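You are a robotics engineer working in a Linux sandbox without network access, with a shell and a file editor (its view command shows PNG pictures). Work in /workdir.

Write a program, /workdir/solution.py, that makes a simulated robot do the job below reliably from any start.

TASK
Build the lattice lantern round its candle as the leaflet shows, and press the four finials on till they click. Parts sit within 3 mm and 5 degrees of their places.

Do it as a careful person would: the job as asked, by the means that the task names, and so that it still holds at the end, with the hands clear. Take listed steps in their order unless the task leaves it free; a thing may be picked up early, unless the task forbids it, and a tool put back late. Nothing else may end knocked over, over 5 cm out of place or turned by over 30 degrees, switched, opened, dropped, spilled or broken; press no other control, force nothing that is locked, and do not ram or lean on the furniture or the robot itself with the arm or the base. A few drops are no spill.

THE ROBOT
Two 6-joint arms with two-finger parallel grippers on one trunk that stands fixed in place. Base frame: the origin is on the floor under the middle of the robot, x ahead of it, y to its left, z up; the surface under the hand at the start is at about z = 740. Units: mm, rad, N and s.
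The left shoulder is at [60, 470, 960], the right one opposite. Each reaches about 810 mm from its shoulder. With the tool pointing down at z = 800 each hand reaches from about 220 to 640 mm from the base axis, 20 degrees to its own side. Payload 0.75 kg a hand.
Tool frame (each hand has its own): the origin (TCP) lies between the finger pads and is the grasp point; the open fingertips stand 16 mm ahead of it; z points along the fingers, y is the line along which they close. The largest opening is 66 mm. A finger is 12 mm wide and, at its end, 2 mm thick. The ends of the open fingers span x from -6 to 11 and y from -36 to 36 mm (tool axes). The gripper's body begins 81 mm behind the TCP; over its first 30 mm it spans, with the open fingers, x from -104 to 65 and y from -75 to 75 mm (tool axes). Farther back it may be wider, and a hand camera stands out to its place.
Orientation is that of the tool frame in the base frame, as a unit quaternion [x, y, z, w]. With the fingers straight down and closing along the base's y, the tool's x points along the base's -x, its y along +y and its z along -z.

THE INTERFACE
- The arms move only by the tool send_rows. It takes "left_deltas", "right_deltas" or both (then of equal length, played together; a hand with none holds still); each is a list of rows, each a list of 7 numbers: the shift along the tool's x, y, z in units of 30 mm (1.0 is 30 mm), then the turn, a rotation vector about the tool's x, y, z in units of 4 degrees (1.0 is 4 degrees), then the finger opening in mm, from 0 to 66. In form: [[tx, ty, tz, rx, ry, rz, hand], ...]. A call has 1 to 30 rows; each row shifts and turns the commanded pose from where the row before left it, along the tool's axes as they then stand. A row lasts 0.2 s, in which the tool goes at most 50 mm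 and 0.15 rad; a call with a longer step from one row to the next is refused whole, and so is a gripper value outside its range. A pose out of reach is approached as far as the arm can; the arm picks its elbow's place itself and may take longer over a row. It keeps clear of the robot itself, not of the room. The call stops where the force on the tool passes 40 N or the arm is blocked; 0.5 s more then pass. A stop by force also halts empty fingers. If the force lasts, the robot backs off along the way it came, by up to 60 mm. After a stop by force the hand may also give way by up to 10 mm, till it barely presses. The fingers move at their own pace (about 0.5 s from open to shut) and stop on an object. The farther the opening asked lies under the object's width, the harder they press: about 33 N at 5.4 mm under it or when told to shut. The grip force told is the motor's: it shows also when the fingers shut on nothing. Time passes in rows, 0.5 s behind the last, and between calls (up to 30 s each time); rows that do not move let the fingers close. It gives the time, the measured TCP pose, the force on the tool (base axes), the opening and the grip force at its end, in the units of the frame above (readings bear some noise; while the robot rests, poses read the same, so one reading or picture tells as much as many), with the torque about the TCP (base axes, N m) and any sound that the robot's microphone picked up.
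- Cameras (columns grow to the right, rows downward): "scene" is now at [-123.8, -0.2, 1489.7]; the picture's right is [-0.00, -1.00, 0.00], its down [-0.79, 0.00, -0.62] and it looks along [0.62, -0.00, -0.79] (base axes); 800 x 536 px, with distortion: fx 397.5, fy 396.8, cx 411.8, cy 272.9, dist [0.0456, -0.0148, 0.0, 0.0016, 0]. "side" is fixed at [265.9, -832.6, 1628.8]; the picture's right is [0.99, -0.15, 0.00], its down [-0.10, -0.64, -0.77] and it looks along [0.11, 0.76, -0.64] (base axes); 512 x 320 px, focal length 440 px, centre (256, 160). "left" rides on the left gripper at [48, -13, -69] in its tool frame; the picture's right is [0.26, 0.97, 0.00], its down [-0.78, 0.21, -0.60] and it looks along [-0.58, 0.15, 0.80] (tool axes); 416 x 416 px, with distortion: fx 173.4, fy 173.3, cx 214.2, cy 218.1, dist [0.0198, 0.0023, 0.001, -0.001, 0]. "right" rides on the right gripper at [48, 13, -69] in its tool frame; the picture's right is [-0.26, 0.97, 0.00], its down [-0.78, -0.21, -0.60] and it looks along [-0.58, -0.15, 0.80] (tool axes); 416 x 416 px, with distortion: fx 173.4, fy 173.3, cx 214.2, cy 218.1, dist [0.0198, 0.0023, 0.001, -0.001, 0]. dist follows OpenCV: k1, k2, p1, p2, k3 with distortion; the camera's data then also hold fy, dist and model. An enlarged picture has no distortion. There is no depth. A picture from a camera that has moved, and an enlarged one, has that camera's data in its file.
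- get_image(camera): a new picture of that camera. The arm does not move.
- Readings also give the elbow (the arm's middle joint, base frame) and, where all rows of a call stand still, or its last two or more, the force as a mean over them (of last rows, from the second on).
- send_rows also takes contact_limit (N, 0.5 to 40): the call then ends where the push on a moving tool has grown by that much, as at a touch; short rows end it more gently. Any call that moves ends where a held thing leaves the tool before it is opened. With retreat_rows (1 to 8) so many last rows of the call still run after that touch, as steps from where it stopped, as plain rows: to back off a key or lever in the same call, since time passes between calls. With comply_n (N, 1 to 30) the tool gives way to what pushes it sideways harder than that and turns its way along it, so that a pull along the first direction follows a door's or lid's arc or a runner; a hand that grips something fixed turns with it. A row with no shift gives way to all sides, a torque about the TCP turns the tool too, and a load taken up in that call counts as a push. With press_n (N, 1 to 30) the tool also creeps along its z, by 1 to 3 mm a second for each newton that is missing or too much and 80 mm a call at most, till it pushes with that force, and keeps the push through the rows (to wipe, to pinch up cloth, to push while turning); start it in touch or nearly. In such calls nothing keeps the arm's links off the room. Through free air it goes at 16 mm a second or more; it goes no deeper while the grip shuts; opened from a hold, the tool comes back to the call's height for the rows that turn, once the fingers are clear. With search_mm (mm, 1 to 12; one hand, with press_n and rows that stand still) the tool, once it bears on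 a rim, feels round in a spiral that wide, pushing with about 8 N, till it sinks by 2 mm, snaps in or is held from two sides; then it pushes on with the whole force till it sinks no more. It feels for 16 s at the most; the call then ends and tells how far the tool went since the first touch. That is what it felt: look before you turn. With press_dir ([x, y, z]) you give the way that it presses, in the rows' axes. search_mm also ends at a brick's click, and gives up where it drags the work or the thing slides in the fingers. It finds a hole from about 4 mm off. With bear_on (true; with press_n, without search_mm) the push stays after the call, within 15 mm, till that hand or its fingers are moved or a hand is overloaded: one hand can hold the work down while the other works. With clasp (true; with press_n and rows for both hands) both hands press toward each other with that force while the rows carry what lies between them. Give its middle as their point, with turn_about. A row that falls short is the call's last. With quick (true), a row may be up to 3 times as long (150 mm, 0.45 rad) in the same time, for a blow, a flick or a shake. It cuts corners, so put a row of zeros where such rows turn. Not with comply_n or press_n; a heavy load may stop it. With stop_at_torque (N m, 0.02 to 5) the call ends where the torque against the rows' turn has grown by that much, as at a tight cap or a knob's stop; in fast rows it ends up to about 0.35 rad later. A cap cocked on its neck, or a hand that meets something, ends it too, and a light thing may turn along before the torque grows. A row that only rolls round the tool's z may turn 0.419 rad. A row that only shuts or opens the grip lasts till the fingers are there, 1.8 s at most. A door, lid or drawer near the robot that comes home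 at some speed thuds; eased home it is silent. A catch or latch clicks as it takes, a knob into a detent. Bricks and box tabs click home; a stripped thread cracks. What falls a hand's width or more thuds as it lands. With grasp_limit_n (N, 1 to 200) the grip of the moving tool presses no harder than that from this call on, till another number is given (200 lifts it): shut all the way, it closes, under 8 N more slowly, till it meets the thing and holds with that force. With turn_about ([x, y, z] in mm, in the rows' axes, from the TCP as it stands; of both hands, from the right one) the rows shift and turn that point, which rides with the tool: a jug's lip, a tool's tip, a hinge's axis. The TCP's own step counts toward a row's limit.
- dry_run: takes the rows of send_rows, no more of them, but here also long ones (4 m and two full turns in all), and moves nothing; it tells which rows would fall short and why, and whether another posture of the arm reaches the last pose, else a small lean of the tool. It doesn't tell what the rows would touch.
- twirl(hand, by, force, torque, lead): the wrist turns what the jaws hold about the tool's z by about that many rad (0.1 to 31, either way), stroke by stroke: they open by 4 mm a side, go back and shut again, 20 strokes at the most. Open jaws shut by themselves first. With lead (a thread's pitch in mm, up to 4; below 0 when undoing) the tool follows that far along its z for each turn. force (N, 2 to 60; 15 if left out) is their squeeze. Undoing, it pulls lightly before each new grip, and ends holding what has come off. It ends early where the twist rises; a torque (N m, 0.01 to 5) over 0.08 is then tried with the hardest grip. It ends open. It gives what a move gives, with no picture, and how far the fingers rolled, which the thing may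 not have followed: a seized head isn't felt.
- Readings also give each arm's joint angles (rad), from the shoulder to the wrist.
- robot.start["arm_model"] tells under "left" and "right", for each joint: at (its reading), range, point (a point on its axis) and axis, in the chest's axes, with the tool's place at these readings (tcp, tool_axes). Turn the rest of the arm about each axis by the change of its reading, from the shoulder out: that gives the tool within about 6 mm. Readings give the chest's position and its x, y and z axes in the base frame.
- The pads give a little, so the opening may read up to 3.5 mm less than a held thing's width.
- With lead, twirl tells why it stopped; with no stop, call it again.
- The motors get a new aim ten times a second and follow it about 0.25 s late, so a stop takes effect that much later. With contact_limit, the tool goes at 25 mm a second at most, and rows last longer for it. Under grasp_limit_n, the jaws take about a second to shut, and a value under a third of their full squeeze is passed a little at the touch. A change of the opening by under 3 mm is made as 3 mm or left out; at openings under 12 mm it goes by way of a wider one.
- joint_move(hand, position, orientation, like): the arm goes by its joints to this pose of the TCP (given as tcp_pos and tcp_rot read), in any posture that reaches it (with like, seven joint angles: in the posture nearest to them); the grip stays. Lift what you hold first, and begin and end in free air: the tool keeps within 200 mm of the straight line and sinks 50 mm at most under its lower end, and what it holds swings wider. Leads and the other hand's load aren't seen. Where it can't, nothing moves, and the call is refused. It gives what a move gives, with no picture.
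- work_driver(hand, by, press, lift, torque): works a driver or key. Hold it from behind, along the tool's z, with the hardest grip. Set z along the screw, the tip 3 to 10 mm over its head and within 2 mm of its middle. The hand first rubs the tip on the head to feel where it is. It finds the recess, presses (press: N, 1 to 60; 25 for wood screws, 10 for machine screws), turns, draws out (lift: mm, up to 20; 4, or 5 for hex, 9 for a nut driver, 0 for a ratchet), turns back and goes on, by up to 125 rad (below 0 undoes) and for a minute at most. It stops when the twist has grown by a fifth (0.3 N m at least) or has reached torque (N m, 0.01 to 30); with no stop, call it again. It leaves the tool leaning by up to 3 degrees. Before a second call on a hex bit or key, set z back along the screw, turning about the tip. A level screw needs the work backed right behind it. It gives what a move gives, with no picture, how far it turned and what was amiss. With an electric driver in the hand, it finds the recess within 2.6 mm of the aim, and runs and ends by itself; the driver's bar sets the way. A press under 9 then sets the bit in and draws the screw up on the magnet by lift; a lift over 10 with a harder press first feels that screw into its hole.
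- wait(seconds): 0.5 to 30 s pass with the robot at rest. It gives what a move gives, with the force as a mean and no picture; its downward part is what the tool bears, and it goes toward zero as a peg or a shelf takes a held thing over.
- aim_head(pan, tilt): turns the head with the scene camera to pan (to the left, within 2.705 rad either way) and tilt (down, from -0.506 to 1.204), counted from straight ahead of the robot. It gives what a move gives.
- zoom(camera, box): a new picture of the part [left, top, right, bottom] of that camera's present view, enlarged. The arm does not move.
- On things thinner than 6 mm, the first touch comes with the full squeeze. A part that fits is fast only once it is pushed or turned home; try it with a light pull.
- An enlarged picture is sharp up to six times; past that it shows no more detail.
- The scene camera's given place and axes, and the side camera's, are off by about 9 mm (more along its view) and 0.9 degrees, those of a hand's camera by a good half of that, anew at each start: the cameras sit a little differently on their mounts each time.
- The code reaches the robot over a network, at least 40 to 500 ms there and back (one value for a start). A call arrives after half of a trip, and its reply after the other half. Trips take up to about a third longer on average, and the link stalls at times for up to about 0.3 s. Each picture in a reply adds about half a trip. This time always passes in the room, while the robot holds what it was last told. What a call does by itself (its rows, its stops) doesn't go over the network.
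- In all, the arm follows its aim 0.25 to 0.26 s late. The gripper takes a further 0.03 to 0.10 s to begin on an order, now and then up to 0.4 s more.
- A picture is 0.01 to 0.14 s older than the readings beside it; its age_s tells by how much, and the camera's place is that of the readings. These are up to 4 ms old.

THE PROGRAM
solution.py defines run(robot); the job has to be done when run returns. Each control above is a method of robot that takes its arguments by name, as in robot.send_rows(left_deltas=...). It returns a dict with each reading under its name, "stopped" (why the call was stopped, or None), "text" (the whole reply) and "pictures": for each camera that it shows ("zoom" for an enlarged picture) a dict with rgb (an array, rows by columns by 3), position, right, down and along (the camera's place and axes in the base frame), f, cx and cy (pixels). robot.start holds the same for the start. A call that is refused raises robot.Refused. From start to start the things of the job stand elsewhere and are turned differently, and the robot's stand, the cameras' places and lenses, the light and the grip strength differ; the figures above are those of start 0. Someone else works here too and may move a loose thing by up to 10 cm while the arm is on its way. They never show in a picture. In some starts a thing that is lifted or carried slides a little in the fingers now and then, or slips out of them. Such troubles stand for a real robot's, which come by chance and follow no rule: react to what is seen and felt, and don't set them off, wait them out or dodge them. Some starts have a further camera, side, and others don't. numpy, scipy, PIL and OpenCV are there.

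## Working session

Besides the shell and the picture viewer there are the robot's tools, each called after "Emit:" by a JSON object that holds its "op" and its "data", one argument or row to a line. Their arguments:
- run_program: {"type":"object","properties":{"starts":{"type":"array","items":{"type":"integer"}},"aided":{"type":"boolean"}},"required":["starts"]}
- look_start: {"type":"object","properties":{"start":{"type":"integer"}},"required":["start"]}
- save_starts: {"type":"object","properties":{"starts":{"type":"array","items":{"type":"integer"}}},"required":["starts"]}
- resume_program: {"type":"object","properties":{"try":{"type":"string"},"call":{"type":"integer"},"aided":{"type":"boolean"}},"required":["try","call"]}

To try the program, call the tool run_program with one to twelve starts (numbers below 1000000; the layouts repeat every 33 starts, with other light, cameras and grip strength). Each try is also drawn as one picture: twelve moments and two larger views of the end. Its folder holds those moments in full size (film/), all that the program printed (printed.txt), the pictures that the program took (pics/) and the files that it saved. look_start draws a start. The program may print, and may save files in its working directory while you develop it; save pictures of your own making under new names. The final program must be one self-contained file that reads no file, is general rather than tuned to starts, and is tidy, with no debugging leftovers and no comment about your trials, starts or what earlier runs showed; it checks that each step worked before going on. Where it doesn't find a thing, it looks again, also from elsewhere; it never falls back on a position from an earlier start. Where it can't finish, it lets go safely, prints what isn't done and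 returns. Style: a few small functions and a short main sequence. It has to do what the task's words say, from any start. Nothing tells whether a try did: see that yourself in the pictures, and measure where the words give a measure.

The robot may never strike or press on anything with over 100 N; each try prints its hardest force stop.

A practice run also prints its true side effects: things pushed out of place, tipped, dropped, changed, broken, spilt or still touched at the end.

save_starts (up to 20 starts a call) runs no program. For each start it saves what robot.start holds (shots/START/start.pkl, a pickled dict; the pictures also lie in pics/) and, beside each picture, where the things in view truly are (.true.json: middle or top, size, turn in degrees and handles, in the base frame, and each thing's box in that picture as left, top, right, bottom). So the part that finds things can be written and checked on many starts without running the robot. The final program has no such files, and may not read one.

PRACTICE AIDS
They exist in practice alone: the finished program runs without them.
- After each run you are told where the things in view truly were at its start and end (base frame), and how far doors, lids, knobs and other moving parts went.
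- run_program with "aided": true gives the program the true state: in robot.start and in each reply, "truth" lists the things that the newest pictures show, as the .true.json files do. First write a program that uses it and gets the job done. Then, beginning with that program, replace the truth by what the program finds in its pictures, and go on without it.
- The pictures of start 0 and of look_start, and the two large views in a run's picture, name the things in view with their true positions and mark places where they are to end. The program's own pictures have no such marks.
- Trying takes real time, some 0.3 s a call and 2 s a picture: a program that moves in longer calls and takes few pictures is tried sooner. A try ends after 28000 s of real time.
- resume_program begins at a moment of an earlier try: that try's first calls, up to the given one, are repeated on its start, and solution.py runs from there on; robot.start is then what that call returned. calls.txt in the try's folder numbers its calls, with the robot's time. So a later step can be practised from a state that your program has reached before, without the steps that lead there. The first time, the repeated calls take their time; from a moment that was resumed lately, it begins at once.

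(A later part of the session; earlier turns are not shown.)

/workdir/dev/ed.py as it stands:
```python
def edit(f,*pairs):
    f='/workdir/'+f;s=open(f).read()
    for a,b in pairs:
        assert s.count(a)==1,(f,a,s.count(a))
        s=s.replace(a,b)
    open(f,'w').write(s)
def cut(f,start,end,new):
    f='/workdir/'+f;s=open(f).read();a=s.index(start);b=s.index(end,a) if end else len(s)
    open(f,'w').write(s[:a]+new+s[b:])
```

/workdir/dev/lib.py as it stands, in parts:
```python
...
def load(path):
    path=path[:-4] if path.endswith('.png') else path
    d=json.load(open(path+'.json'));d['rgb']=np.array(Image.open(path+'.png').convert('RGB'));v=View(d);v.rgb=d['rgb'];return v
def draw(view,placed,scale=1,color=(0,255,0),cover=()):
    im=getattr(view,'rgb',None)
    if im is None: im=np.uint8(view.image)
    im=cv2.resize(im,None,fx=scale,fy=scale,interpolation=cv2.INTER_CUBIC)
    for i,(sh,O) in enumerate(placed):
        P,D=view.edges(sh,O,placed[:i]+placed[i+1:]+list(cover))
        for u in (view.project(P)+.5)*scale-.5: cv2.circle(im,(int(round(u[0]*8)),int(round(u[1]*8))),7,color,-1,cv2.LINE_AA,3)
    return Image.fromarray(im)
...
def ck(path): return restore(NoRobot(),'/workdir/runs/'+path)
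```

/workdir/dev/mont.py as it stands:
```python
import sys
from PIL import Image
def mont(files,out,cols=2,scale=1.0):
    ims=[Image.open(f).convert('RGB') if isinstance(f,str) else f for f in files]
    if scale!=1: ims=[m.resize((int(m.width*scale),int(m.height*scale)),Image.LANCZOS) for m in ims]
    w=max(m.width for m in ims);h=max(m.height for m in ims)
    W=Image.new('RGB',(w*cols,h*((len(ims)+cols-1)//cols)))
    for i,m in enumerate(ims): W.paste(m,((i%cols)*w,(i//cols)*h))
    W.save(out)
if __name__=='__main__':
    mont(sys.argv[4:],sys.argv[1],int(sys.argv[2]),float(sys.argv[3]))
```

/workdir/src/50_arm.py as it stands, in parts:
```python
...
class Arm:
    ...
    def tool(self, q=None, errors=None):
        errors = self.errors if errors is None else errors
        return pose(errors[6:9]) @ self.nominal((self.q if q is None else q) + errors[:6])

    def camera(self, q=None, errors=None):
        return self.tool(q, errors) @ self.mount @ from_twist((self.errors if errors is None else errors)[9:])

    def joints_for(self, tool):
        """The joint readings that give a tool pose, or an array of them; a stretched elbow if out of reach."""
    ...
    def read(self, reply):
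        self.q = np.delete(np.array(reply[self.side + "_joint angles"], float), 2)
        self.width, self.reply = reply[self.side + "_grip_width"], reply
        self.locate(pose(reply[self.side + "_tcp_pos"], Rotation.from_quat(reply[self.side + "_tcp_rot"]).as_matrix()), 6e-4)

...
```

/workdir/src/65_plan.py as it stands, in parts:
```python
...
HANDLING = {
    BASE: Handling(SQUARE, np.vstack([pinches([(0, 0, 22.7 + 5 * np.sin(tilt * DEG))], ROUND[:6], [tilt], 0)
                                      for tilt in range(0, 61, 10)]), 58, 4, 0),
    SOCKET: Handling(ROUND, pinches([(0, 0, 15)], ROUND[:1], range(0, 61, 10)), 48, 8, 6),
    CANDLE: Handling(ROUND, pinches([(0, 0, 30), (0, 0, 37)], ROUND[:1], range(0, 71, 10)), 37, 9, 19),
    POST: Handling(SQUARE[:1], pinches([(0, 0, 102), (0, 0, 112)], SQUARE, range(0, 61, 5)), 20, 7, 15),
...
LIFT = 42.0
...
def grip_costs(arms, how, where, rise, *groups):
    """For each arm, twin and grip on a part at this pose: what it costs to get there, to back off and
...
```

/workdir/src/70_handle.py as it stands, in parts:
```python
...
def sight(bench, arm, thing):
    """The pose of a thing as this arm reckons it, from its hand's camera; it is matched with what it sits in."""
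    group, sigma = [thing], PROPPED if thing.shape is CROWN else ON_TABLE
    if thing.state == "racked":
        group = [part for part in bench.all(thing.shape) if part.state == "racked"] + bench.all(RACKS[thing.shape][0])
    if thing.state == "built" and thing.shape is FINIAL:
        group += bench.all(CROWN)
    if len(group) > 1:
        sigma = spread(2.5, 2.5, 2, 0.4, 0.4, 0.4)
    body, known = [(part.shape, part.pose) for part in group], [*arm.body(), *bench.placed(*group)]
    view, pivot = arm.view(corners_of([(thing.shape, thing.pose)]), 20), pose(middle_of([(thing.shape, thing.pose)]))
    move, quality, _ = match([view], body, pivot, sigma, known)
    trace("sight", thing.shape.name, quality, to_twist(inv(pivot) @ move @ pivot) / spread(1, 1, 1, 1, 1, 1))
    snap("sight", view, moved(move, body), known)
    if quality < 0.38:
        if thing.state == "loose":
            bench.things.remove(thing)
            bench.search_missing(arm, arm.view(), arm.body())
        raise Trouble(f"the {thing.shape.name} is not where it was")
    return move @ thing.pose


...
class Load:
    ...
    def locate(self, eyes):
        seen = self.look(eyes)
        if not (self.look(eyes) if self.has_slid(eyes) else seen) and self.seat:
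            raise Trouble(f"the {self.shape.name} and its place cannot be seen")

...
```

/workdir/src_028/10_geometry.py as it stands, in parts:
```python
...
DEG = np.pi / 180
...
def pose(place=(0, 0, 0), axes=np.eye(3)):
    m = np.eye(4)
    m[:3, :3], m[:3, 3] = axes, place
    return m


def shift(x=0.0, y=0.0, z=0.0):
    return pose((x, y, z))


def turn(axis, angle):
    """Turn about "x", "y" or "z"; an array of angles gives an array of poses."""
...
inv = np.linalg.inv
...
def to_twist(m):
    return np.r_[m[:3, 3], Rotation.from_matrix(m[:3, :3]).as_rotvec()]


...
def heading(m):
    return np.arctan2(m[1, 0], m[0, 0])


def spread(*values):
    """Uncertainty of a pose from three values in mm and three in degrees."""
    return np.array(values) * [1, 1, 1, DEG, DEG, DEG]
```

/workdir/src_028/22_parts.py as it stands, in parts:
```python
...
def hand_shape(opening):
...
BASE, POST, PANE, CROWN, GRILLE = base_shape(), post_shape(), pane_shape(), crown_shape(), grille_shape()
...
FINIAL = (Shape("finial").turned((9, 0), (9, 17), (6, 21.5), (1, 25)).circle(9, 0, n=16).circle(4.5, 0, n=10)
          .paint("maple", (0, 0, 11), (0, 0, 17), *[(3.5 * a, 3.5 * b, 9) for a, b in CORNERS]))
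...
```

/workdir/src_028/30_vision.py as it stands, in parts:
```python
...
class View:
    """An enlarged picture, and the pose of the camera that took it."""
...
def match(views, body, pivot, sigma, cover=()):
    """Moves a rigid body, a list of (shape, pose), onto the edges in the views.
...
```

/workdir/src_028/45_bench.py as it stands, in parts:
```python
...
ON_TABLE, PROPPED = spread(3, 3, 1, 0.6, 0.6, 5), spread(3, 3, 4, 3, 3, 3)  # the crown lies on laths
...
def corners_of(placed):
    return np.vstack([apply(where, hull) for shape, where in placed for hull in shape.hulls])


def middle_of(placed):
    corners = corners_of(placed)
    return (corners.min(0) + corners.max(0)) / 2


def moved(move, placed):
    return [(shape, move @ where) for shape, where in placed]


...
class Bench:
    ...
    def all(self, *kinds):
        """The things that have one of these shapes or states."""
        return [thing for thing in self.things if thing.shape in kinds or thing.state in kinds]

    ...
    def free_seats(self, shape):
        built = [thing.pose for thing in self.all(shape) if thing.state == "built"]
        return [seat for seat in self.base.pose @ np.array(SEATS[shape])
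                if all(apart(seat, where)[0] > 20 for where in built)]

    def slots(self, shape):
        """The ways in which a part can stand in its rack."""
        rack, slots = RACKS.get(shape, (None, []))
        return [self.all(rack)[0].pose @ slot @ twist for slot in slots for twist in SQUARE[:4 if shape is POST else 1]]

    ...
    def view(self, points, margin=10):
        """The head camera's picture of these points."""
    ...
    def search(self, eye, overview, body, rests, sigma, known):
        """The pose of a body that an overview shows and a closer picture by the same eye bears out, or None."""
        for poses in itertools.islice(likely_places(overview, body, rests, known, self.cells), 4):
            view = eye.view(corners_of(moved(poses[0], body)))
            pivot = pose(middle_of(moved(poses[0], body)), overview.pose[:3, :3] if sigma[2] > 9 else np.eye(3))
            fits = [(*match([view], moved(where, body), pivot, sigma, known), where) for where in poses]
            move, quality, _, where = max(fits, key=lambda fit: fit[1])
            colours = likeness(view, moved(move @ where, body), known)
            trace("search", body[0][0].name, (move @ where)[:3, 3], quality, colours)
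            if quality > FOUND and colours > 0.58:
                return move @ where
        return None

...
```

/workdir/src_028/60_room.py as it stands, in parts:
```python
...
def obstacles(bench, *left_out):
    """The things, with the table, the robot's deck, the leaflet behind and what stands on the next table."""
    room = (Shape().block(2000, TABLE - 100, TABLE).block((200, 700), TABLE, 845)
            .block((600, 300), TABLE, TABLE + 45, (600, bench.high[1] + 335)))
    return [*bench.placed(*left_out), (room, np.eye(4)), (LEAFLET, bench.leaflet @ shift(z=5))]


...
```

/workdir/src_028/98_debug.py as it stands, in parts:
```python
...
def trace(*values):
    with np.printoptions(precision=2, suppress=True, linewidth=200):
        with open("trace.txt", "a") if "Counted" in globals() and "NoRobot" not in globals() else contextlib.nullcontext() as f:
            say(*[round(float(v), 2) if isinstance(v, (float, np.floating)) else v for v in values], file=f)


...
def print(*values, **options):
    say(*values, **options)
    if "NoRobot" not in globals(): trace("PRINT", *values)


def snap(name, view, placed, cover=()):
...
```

View /workdir/pics/a.png

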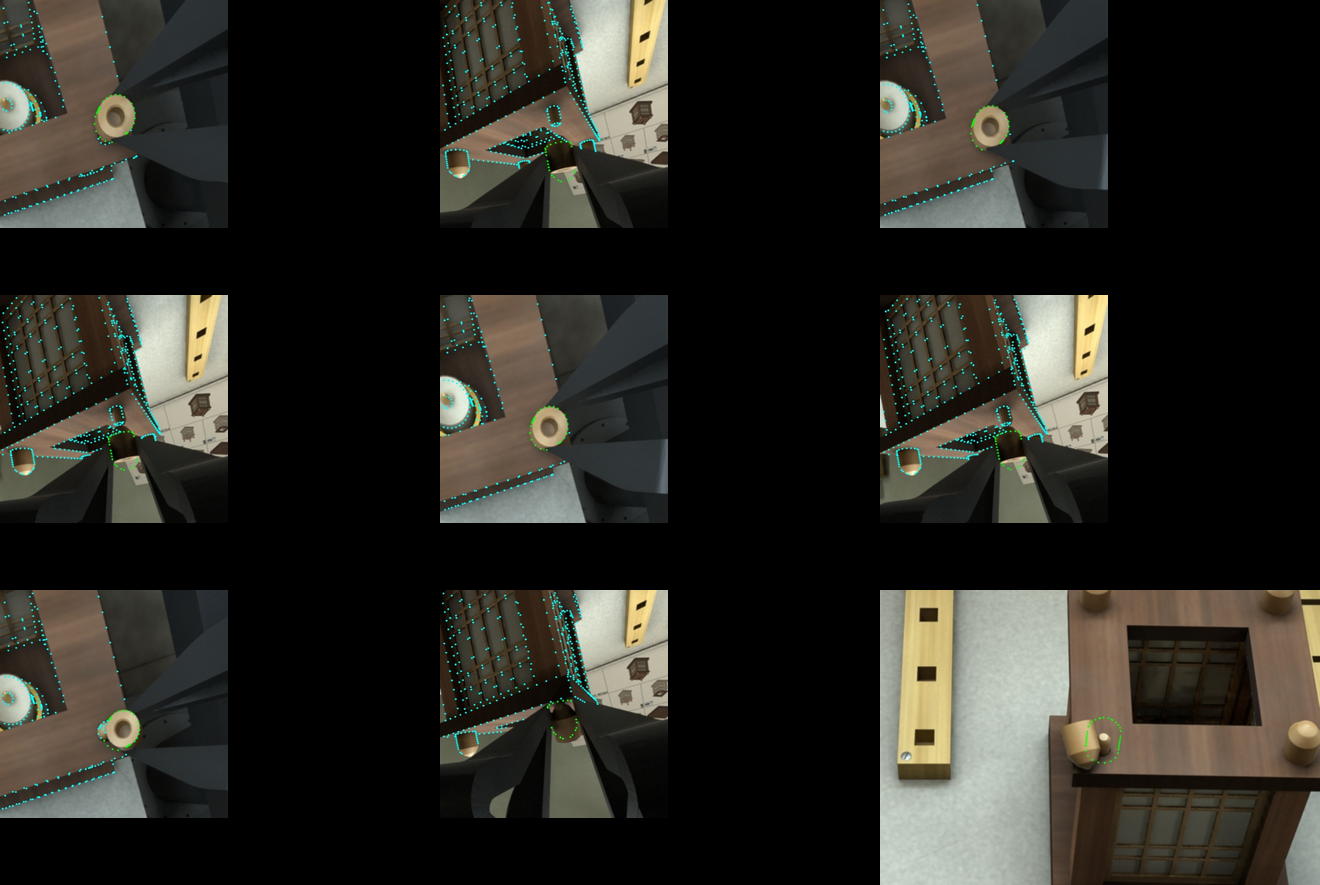

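```bash
cd /workdir; cat src/30_vision.py; cat > dev/y7.py <<'E'
from lib import *
import lib
lib.trace=lambda *a:None
def pic_after(run,c):
    calls=[l.split() for l in open(f'/workdir/runs/{run}/calls.txt')]
    z=[int(l[0]) for l in calls if l[3]=='zoom']
    fs=sorted(glob.glob(f'/workdir/runs/{run}/pics/*_zoom.json'),key=lambda f:int(os.path.basename(f).split('_')[0]))
    assert len(z)==len(fs),(len(z),len(fs))
    return [f[:-5] for n,f in zip(z,fs) if n>c]
def posed(a,path):
    v=load(path);a.q=a.joints_for(v.pose@inv(a.mount))
    for _ in range(4): a.locate(v.pose@inv(a.mount),.5)
    v.pose=a.camera();return v
if __name__=='__main__':
  cases=[]
  for d in sorted(glob.glob('/workdir/runs/028_*')+glob.glob('/workdir/runs/032_*')):
    run=os.path.basename(d);L=open(d+'/trace.txt').read().split('\n')
    for i,l in enumerate(L):
        if l.startswith('CHECKPOINT') and L[i+1].startswith('plan finial'):
            s=next((x for x in L[i+2:i+9] if x.startswith('sight finial')),None)
            if s is None: continue
            c=int(l.split()[1]);b,arms=ck(f'{run}/ck{c}.pkl');f=pic_after(run,c)[0]
            p=np.array(json.load(open(f+'.json'))['position']);a=arms[L[i+1].split()[6]=='right']
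            if L[i+2].startswith('awk'): a=arms[1]
            v=posed(a,f);a.width=32
            ts=[t for t in b.all(FINIAL) if t.state=='loose'];t=min(ts,key=lambda t:np.linalg.norm(t.pose[:3,3]-a.tool()[:3,3]))
            if t.pose[2,2]>.5: continue
            cases.append((run,c,f,v.pose,t.pose,[(hand_shape(32),a.tool())],float(s.split()[2])))
  pickle.dump([x[:5]+(x[5][0][1],x[6]) for x in cases],open('fin_sights.pkl','wb'));print(len(cases))
E
cd dev; python y7.py
```

```text
# ---------------------------------------------------------------- matching shapes to pictures

def in_sight(eye, points, placed):
    """Which of the points none of the placed things, a list of (shape, pose), hides from the eye."""
    clear = np.ones(len(points), bool)
    for shape, where in placed:
        if clear.any():
            back = inv(where)
            clear[clear] = ~shape.hides(apply(back, eye), apply(back, points[clear]))
    return clear


def edges_in_sight(eye, shape, where, cover, wanted=None):
    points, tangents = shape.outline(apply(inv(where), eye))
    points, tangents = apply(where, points), tangents @ where[:3, :3].T
    keep = wanted(points) if wanted else np.ones(len(points), bool)
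    keep[keep] = in_sight(eye, points[keep], [(shape, where), *cover])
    return points[keep], tangents[keep]


class View:
    """An enlarged picture, and the pose of the camera that took it."""

    def __init__(self, picture):
        self.image = cv2.GaussianBlur(np.float32(picture["rgb"]), (0, 0), 0.8)
        self.focal, self.centre = picture["f"], np.array([picture["cx"], picture["cy"]], float)
        axes = np.array([picture["right"], picture["down"], picture["along"]]).T
        self.pose = pose(picture["position"], Rotation.from_matrix(axes).as_matrix())

    def project(self, points):
        local = apply(inv(self.pose), points)
        return local[..., :2] / np.maximum(local[..., 2:], 1) * self.focal + self.centre

    def frames(self, points):
        pixels = self.project(points)
        inside = ((pixels > 4) & (pixels < np.array(self.image.shape[1::-1]) - 5)).all(1)
        return inside & (apply(inv(self.pose), points)[:, 2] > 8)

    def edges(self, shape, where, cover):
        """The edge points of a shape that show in the picture, and their directions."""
        return edges_in_sight(self.pose[:3, 3], shape, where, cover, self.frames)

    def across(self, points, tangents, reach):
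        """Contrast along the normal of each edge point, and how its pixel moves that way per mm."""
        pixels = self.project(points)
        along = self.project(points + 0.01 * tangents) - pixels
        along /= np.linalg.norm(along, axis=1, keepdims=True) + 1e-12
        normal = along[:, ::-1] * [1, -1]
        rate = np.stack([((self.project(points + 0.01 * e) - pixels) * normal).sum(1) * 100
                         for e in np.eye(3)], 1)
        line = pixels[:, None] + np.arange(-reach - 1, reach + 2)[:, None] * normal[:, None]
        colour = np.mean([cv2.remap(self.image, np.float32(line + k * along[:, None]), None, cv2.INTER_LINEAR,
                                    borderMode=cv2.BORDER_REPLICATE) for k in (-2, 0, 2)], 0)
        change = np.linalg.norm(colour[:, 2:] - colour[:, :-2], axis=2) / 2
        return change / (cv2.blur(colour.mean(2), (9, 1))[:, 1:-1] + 40), rate


def coarse_step(contrast, rates, sigma):
    """The twist within about two sigma that lays most edge points on edges, by annealed sampling."""
    rng = np.random.default_rng(0)
    reach, contrast = contrast.shape[1] // 2, contrast / (contrast + 0.12)
    tried = np.vstack([np.zeros(6), rng.normal(size=(3000, 6)) * sigma])
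    blur = 0.24 * np.median(np.linalg.norm(rates * sigma, axis=1))
    while True:
        width = max(blur, 0.7)
        ridge = (cv2.GaussianBlur(contrast, (0, 1), width, sigmaY=0.01)
                 - 0.7 * cv2.GaussianBlur(contrast, (0, 1), 3 * width, sigmaY=0.01))
        columns = np.clip(np.rint(tried @ rates.T).astype(int) + reach, 0, 2 * reach)
        score = ridge[np.arange(len(ridge)), columns].mean(1) * (1 - 0.015 * ((tried / sigma) ** 2).sum(1))
        best = tried[np.argsort(-score)[:60]]
        if blur <= 0.7:
            return best[0]
        scatter = inv(rates.T @ rates * 4 / len(rates) / width ** 2 + np.diag(4 / sigma ** 2))
        tried = np.vstack([best, np.repeat(best, 14, 0) + rng.normal(size=(840, 6)) @ np.linalg.cholesky(scatter).T])
        blur *= 0.62


def nearest_edges(contrast, width):
    """For each edge point: the offset of the likeliest edge in pixels, and a weight for it."""
    reach, inner = contrast.shape[1] // 2, contrast[:, 1:-1]
    merit = ((inner >= contrast[:, :-2]) & (inner > contrast[:, 2:])) * inner / (inner + 0.12)
    merit = merit * np.exp(-0.5 * (np.arange(1 - reach, reach) / (width + 1)) ** 2)
    column = merit.argmax(1) + 1
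    a, b, c = (contrast[np.arange(len(contrast)), column + k] for k in (-1, 0, 1))
    offset = column - reach + np.clip(0.5 * (a - c) / np.minimum(a - 2 * b + c, -1e-9), -0.5, 0.5)
    return offset, (merit.max(1) > 0) * b ** 2 / (b ** 2 + 0.04 ** 2) / (1 + (offset / width) ** 2) ** 2


def match(views, body, pivot, sigma, cover=()):
    """Moves a rigid body, a list of (shape, pose), onto the edges in the views.

    Sigma is its uncertainty about the pivot. Returns the move, the share of its edges that were
    found, and the information that the views give about a twist of the moved pivot."""
    def measure(twist, reach):
        frame = pivot @ from_twist(twist)
        placed = [(shape, frame @ inv(pivot) @ where) for shape, where in body]
        contrasts, rates = [np.zeros((0, 2 * reach + 1), np.float32)], [np.zeros((0, 6))]
        for view, (i, part) in itertools.product(views, enumerate(placed)):
            points, tangents = view.edges(*part, [*placed[:i], *placed[i + 1:], *cover])
            if len(points):
                contrast, rate = view.across(points, tangents, reach)
                rate = rate @ pivot[:3, :3]
                contrasts.append(contrast)
                rates.append(np.c_[rate, np.cross((points - frame[:3, 3]) @ pivot[:3, :3], rate)])
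        return np.vstack(contrasts), np.vstack(rates)

    twist, reach = np.zeros(6), 2
    for stage, size in enumerate((0, 1, 1 / 3, 3, 2, 1.5, 1.2, 1.2)):
        contrast, rates = measure(twist, reach)
        if len(rates) < 8:
            return np.eye(4), 0.0, np.zeros((6, 6))
        if stage == 0:
            expected = len(rates)
            reach = int(np.clip(2.5 * np.percentile(np.linalg.norm(rates * sigma, axis=1), 90), 7, 90))
        elif stage < 3:
            twist = twist + coarse_step(contrast, rates, sigma * size)
            reach = max(reach // 3, 7) if stage == 1 else 7
        else:
            offset, weight = nearest_edges(contrast, size)
            information = rates.T @ (rates * weight[:, None]) / 4
            twist = twist + np.linalg.solve(information + np.diag(sigma ** -2),
                                            rates.T @ (weight * offset) / 4 - twist / sigma ** 2)
    return pivot @ from_twist(twist) @ inv(pivot), weight.sum() / max(len(weight), expected), information


SLIGHT = spread(1.2, 1.2, 1.2, 0.5, 1, 0.5)


def refine(view, body, pivot, sigma, cover):
    """Matches a body to a view: by a small move, unless one of up to about two sigma fits clearly better."""
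    near, far = (match([view], body, pivot, doubt, cover) for doubt in (np.minimum(sigma, SLIGHT), sigma + SLIGHT / 3))
    return far if far[1] > near[1] + 0.04 else near
128
```

```bash
cd /workdir/dev; cat > y8.py <<'E'
from lib import *
FLIP=shift(z=12.5)@turn('x',np.pi)@shift(z=-12.5)
ims=[]
for run,c,f,vp,tp,tool,q0 in pickle.load(open('fin_sights.pkl','rb')):
    v=load(f);v.pose=vp;known=[(hand_shape(32),tool)];pivot=pose(middle_of([(FINIAL,tp)]))
    r=[match([v],[(FINIAL,w)],pivot,ON_TABLE,known) for w in (tp,tp@FLIP)]
    if r[0][1]-r[1][1]<.15 or r[0][1]<.45:
        print(len(ims),run,c,q0,round(r[0][1],2),round(r[1][1],2))
        k=int(r[1][1]>r[0][1]);ims.append(draw(v,[(FINIAL,r[k][0]@(tp,tp@FLIP)[k])],1,cover=known).resize((208,208)))
im=Image.new('RGB',(208*8,208*((len(ims)+7)//8)))
for i,x in enumerate(ims): im.paste(x,(i%8*208,i//8*208))
im.save('../pics/a.png')
E
python y8.py
```

```text
0 028_start136 928 0.41 0.41 0.25
1 028_start154 764 0.48 0.49 0.46
2 028_start157 863 0.12 0.13 0.12
3 028_start157 876 0.32 0.32 0.09
4 028_start157 887 0.15 0.13 0.13
5 028_start157 900 0.08 0.09 0.16
6 028_start157 913 0.24 0.17 0.13
7 028_start157 924 0.16 0.14 0.15
8 028_start157 937 0.14 0.27 0.1
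9 028_start157 948 0.08 0.09 0.11
10 028_start157 961 0.17 0.12 0.41
11 028_start157 974 0.09 0.09 0.1
12 028_start157 987 0.27 0.26 0.19
13 028_start157 998 0.18 0.18 0.2
14 028_start157 1009 0.06 0.06 0.12
15 028_start157 1022 0.11 0.13 0.13
16 028_start157 1033 0.08 0.13 0.13
17 028_start157 1044 0.07 0.08 0.19
18 028_start157 1057 0.18 0.17 0.2
19 028_start157 1068 0.13 0.18 0.11
20 028_start157 1081 0.17 0.18 0.14
21 028_start157 1094 0.25 0.17 0.2
22 028_start159 697 0.02 0.02 0.02
23 032_start168 787 0.41 0.42 0.25
24 032_start174 1122 0.37 0.38 0.26
25 032_start174 1140 0.36 0.36 0.32
26 032_start177 615 0.01 0.01 0.01
27 032_start179 788 0.54 0.54 0.59
```

View /workdir/pics/a.png

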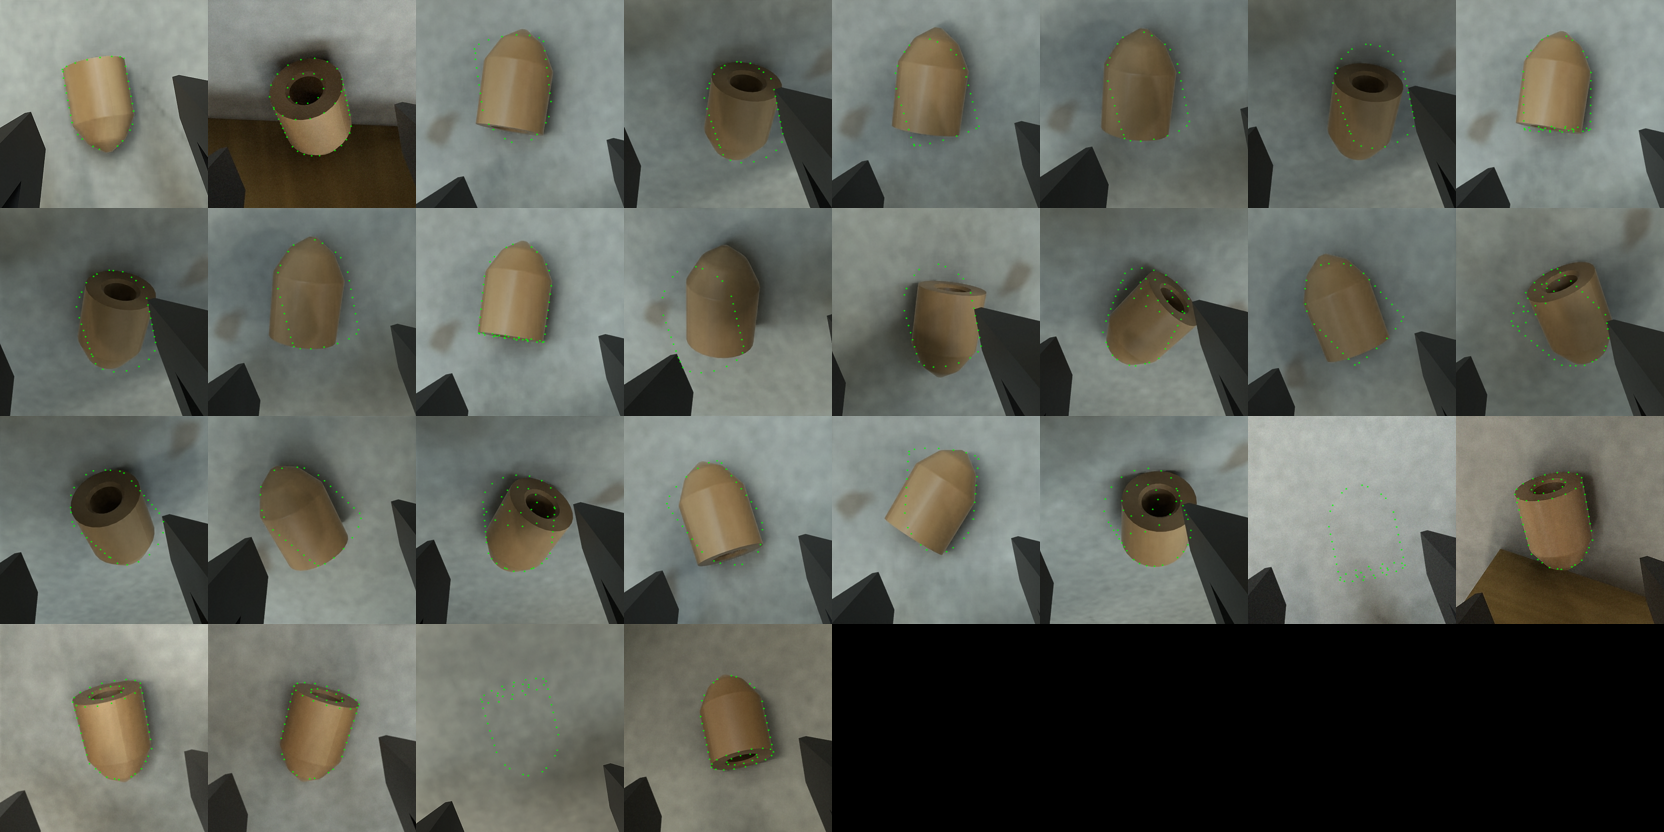

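```bash
cd /workdir/dev; cat > y8.py <<'E'
from lib import *
FLIP=shift(z=12.5)@turn('x',np.pi)@shift(z=-12.5)
rows=[]
def small(f,k):
    d=json.load(open(f+'.json'));im=np.array(Image.open(f+'.png').convert('RGB'))
    d['rgb']=cv2.resize(im,None,fx=1/k,fy=1/k,interpolation=cv2.INTER_AREA);d['f']/=k;d['cx']=(d['cx']+.5)/k-.5;d['cy']=(d['cy']+.5)/k-.5
    return View(d)
for run,c,f,vp,tp,tool,q0 in pickle.load(open('fin_sights.pkl','rb')):
    if run=='028_start157' and c>862 or q0<.05: continue
    row=[]
    for k in (1,1.5,2):
        v=small(f,k);v.pose=vp;known=[(hand_shape(32),tool)];pivot=pose(middle_of([(FINIAL,tp)]))
        r=[match([v],[(FINIAL,w)],pivot,ON_TABLE,known) for w in (tp,tp@FLIP)]
        row+=[r[0][1],r[0][1]/r[1][1],np.trace(r[0][2][:3,:3])/np.trace(r[1][2][:3,:3])]
    rows.append(row)
    if min(row[2::3])<1.35 or row[0]<.42: print(run,c,np.array(row))
print(np.percentile(rows,[1,5,25,50],axis=0))
E
python y8.py
```

```text
028_start133 813 [0.52 1.81 1.22 0.6  2.18 1.45 0.64 1.89 1.27]
028_start136 928 [0.41 1.66 1.12 0.56 1.68 1.12 0.64 1.8  1.21]
028_start145 882 [0.59 2.01 1.52 0.69 1.68 1.26 0.69 1.61 1.2 ]
028_start151 920 [0.54 1.99 1.33 0.63 2.08 1.41 0.7  2.04 1.37]
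028_start159 846 [0.56 1.92 1.22 0.66 2.73 1.82 0.72 2.7  1.8 ]
028_start163 923 [0.58 2.59 1.64 0.64 2.28 1.42 0.67 2.15 1.34]
032_start168 787 [0.42 1.71 3.15 0.45 2.1  3.86 0.52 1.75 3.14]
032_start168 978 [0.56 2.9  1.92 0.63 1.85 1.3  0.68 1.87 1.32]
032_start174 1122 [0.38 1.46 2.61 0.41 1.33 2.43 0.48 1.2  2.15]
032_start174 1140 [0.36 1.12 1.85 0.46 1.36 2.28 0.53 1.41 2.32]
032_start174 1156 [0.59 2.28 1.37 0.65 2.17 1.3  0.69 2.16 1.3 ]
032_start177 689 [0.59 2.02 1.34 0.68 2.19 1.45 0.73 2.48 1.66]
032_start179 788 [0.54 0.92 0.6  0.55 0.91 0.59 0.53 0.87 0.57]
032_start182 708 [0.58 1.97 1.27 0.65 2.05 1.31 0.69 2.26 1.42]
032_start182 893 [0.6  1.91 1.17 0.67 2.19 1.34 0.71 2.16 1.33]
[[0.38 1.07 1.12 0.45 1.02 1.13 0.52 0.97 1.2 ]
 [0.46 1.59 1.29 0.54 1.58 1.32 0.55 1.58 1.32]
 [0.54 2.04 1.68 0.61 2.11 1.65 0.65 2.1  1.53]
 [0.58 2.56 1.93 0.65 2.49 1.84 0.69 2.35 1.78]]
```

```bash
cd /workdir/dev; python - <<'E'
from ed import *
edit('src/30_vision.py',('''SLIGHT = spread''','''def evidence(fit):
    """Rates one of several guesses at a pose: by how many edges were found, and how few were not."""
    return fit[1] * fit[2][:3, :3].trace()


SLIGHT = spread'''))
edit('src/45_bench.py',('''move, quality, _, where = max(fits, key=lambda fit: fit[1])''','''move, quality, _, where = max(fits, key=evidence)'''))
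cut('src/70_handle.py','''    view, pivot = arm.view(corners_of([(thing.shape, thing.pose)]), 20)''','''    if quality < 0.38:''','''    view, pivot = arm.view(corners_of([(thing.shape, thing.pose)]), 35), pose(middle_of([(thing.shape, thing.pose)]))
    move, quality, _ = fit = match([view], body, pivot, sigma, known)
    trace("sight", thing.shape.name, quality, to_twist(inv(pivot) @ move @ pivot) / spread(1, 1, 1, 1, 1, 1))
    snap("sight", view, moved(move, body), known)
    if thing.state == "loose" and thing.shape is FINIAL:
        reverse = thing.pose @ shift(z=25) @ turn("x", np.pi)
        if evidence(match([view], [(FINIAL, reverse)], pivot, sigma, known)) > evidence(fit):
            quality = 0
''')
E
sed -n '/^def sight/,/^def holds/p' ../src/70_handle.py; cat > y9.py <<'E'
from lib import *
b,arms=ck('032_start165/ck618.pkl')
print([a.errors[:9] for a in arms], b.base.pose[:3,3],heading(b.base.pose)/DEG)
p=[t for t in b.all(PANE) if t.state!='built'][0];how=HANDLING[PANE];print(p.pose[:3,3],p.state)
ob=obstacles(b,p)
for name,w,rise in [('take',p.pose,LIFT)]+[('seat',s,how.rise) for s in b.free_seats(PANE)]+[('slot',s,LIFT) for s in b.slots(PANE)]:
    c=grip_costs(arms,how,w,rise,*[[x] for x in ob])
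    print(name,w[:2,3],'ik',c[0].min((1,2)),'all',c.sum(0).min((1,2)),' '.join(f'{x[0].name or k}:{(c[0]+ci).min():.1f}' for k,(x,ci) in enumerate(zip(ob,c[1:])) if (c[0]+ci).min()>c[0].min()+.2))
    for a in (0,1): print('    ',a,np.flatnonzero(np.isfinite(c.sum(0)[a].min(0))))
E
python y9.py
```

```text
def sight(bench, arm, thing):
    """The pose of a thing as this arm reckons it, from its hand's camera; it is matched with what it sits in."""
    group, sigma = [thing], PROPPED if thing.shape is CROWN else ON_TABLE
    if thing.state == "racked":
        group = [part for part in bench.all(thing.shape) if part.state == "racked"] + bench.all(RACKS[thing.shape][0])
    if thing.state == "built" and thing.shape is FINIAL:
        group += bench.all(CROWN)
    if len(group) > 1:
        sigma = spread(2.5, 2.5, 2, 0.4, 0.4, 0.4)
    body, known = [(part.shape, part.pose) for part in group], [*arm.body(), *bench.placed(*group)]
    view, pivot = arm.view(corners_of([(thing.shape, thing.pose)]), 35), pose(middle_of([(thing.shape, thing.pose)]))
    move, quality, _ = fit = match([view], body, pivot, sigma, known)
    trace("sight", thing.shape.name, quality, to_twist(inv(pivot) @ move @ pivot) / spread(1, 1, 1, 1, 1, 1))
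    snap("sight", view, moved(move, body), known)
    if thing.state == "loose" and thing.shape is FINIAL:
        reverse = thing.pose @ shift(z=25) @ turn("x", np.pi)
        if evidence(match([view], [(FINIAL, reverse)], pivot, sigma, known)) > evidence(fit):
            quality = 0
    if quality < 0.38:
        if thing.state == "loose":
            bench.things.remove(thing)
            bench.search_missing(arm, arm.view(), arm.body())
        raise Trouble(f"the {thing.shape.name} is not where it was")
    return move @ thing.pose


def holds(move):
[array([ 0.01, -0.  ,  0.  , -0.02, -0.03, -0.01,  6.74, -6.64,  1.42]), array([-0.03, -0.  , -0.01,  0.06, -0.06,  0.03, -7.14, -4.05, -0.84])] [414.31  58.46 739.65] 103.48591671698289
[617.45 -88.92 745.91] racked
take [617.45 -88.92] ik [inf inf] all [inf inf] 
     0 []
     1 []
seat [401.65 111.  ] ik [ 0. inf] all [ 0. inf] 
     0 [  0   1   2   3  13  14  15  16  17  18  19  26  27  28  29  30  31  32  33  34  39  40  41  42  43  44  45  46  47  52  53  54  55  56  57  58  59  60  61
  62  65  66  67  68  69  70  71  72  73  74  75  76  78  79  80  81  82  91  92  93  94  95  96  97 104 105 106 107 108 109 110 111 115]
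     1 []
slot [455.47 -86.88] ik [0.62 0.  ] all [1.94 0.  ] 
     0 [ 20  33  34  74  88 101 114 115]
     1 [  0   1   2   3   4   5   6   7   8   9  10  11  12  13  14  15  16  17  18  19  20  21  22  23  24  25  26  27  28  29  30  31  32  33  34  35  36  37  38
  39  40  41  42  43  44  45  46  47  48  49  50  51  52  53  54  55  56  57  58  59  60  61  62  63  64  65  66  67  68  69  70  71  72  73  74  75  76  77
  78  79  80  81  82  83  84  85  86  87  88  89  90  91  92  93  94  95  96  97  98  99 100 101 102 103 104 105 106 107 108 109 110 111 112 113 114 115 116]
slot [509.46 -87.56] ik [1.59 0.09] all [ inf 0.09] 
     0 []
     1 [  1   2   3   4   5   6   7   8   9  10  11  12  14  15  16  17  18  19  20  21  22  23  24  25  28  29  30  31  32  33  34  35  36  37  38  41  42  43  44
  45  46  47  48  49  50  51  55  56  57  58  59  60  61  62  63  64  68  69  70  71  72  73  74  75  76  77  82  83  84  85  86  87  88  89  90  95  96  97
  98  99 100 101 102 103 108 109 110 111 112 113 114 115 116]
slot [563.46 -88.24] ik [ inf 0.64] all [ inf 0.64] 
     0 []
     1 [  6   7   8   9  10  11  12  19  20  21  22  23  24  25  33  34  35  36  37  38  46  47  48  49  50  51  60  61  62  63  64  73  74  75  76  77  87  88  89
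  90 100 101 102 103 113 114 115 116]
slot [617.45 -88.92] ik [inf inf] all [inf inf] 
     0 []
     1 []
```

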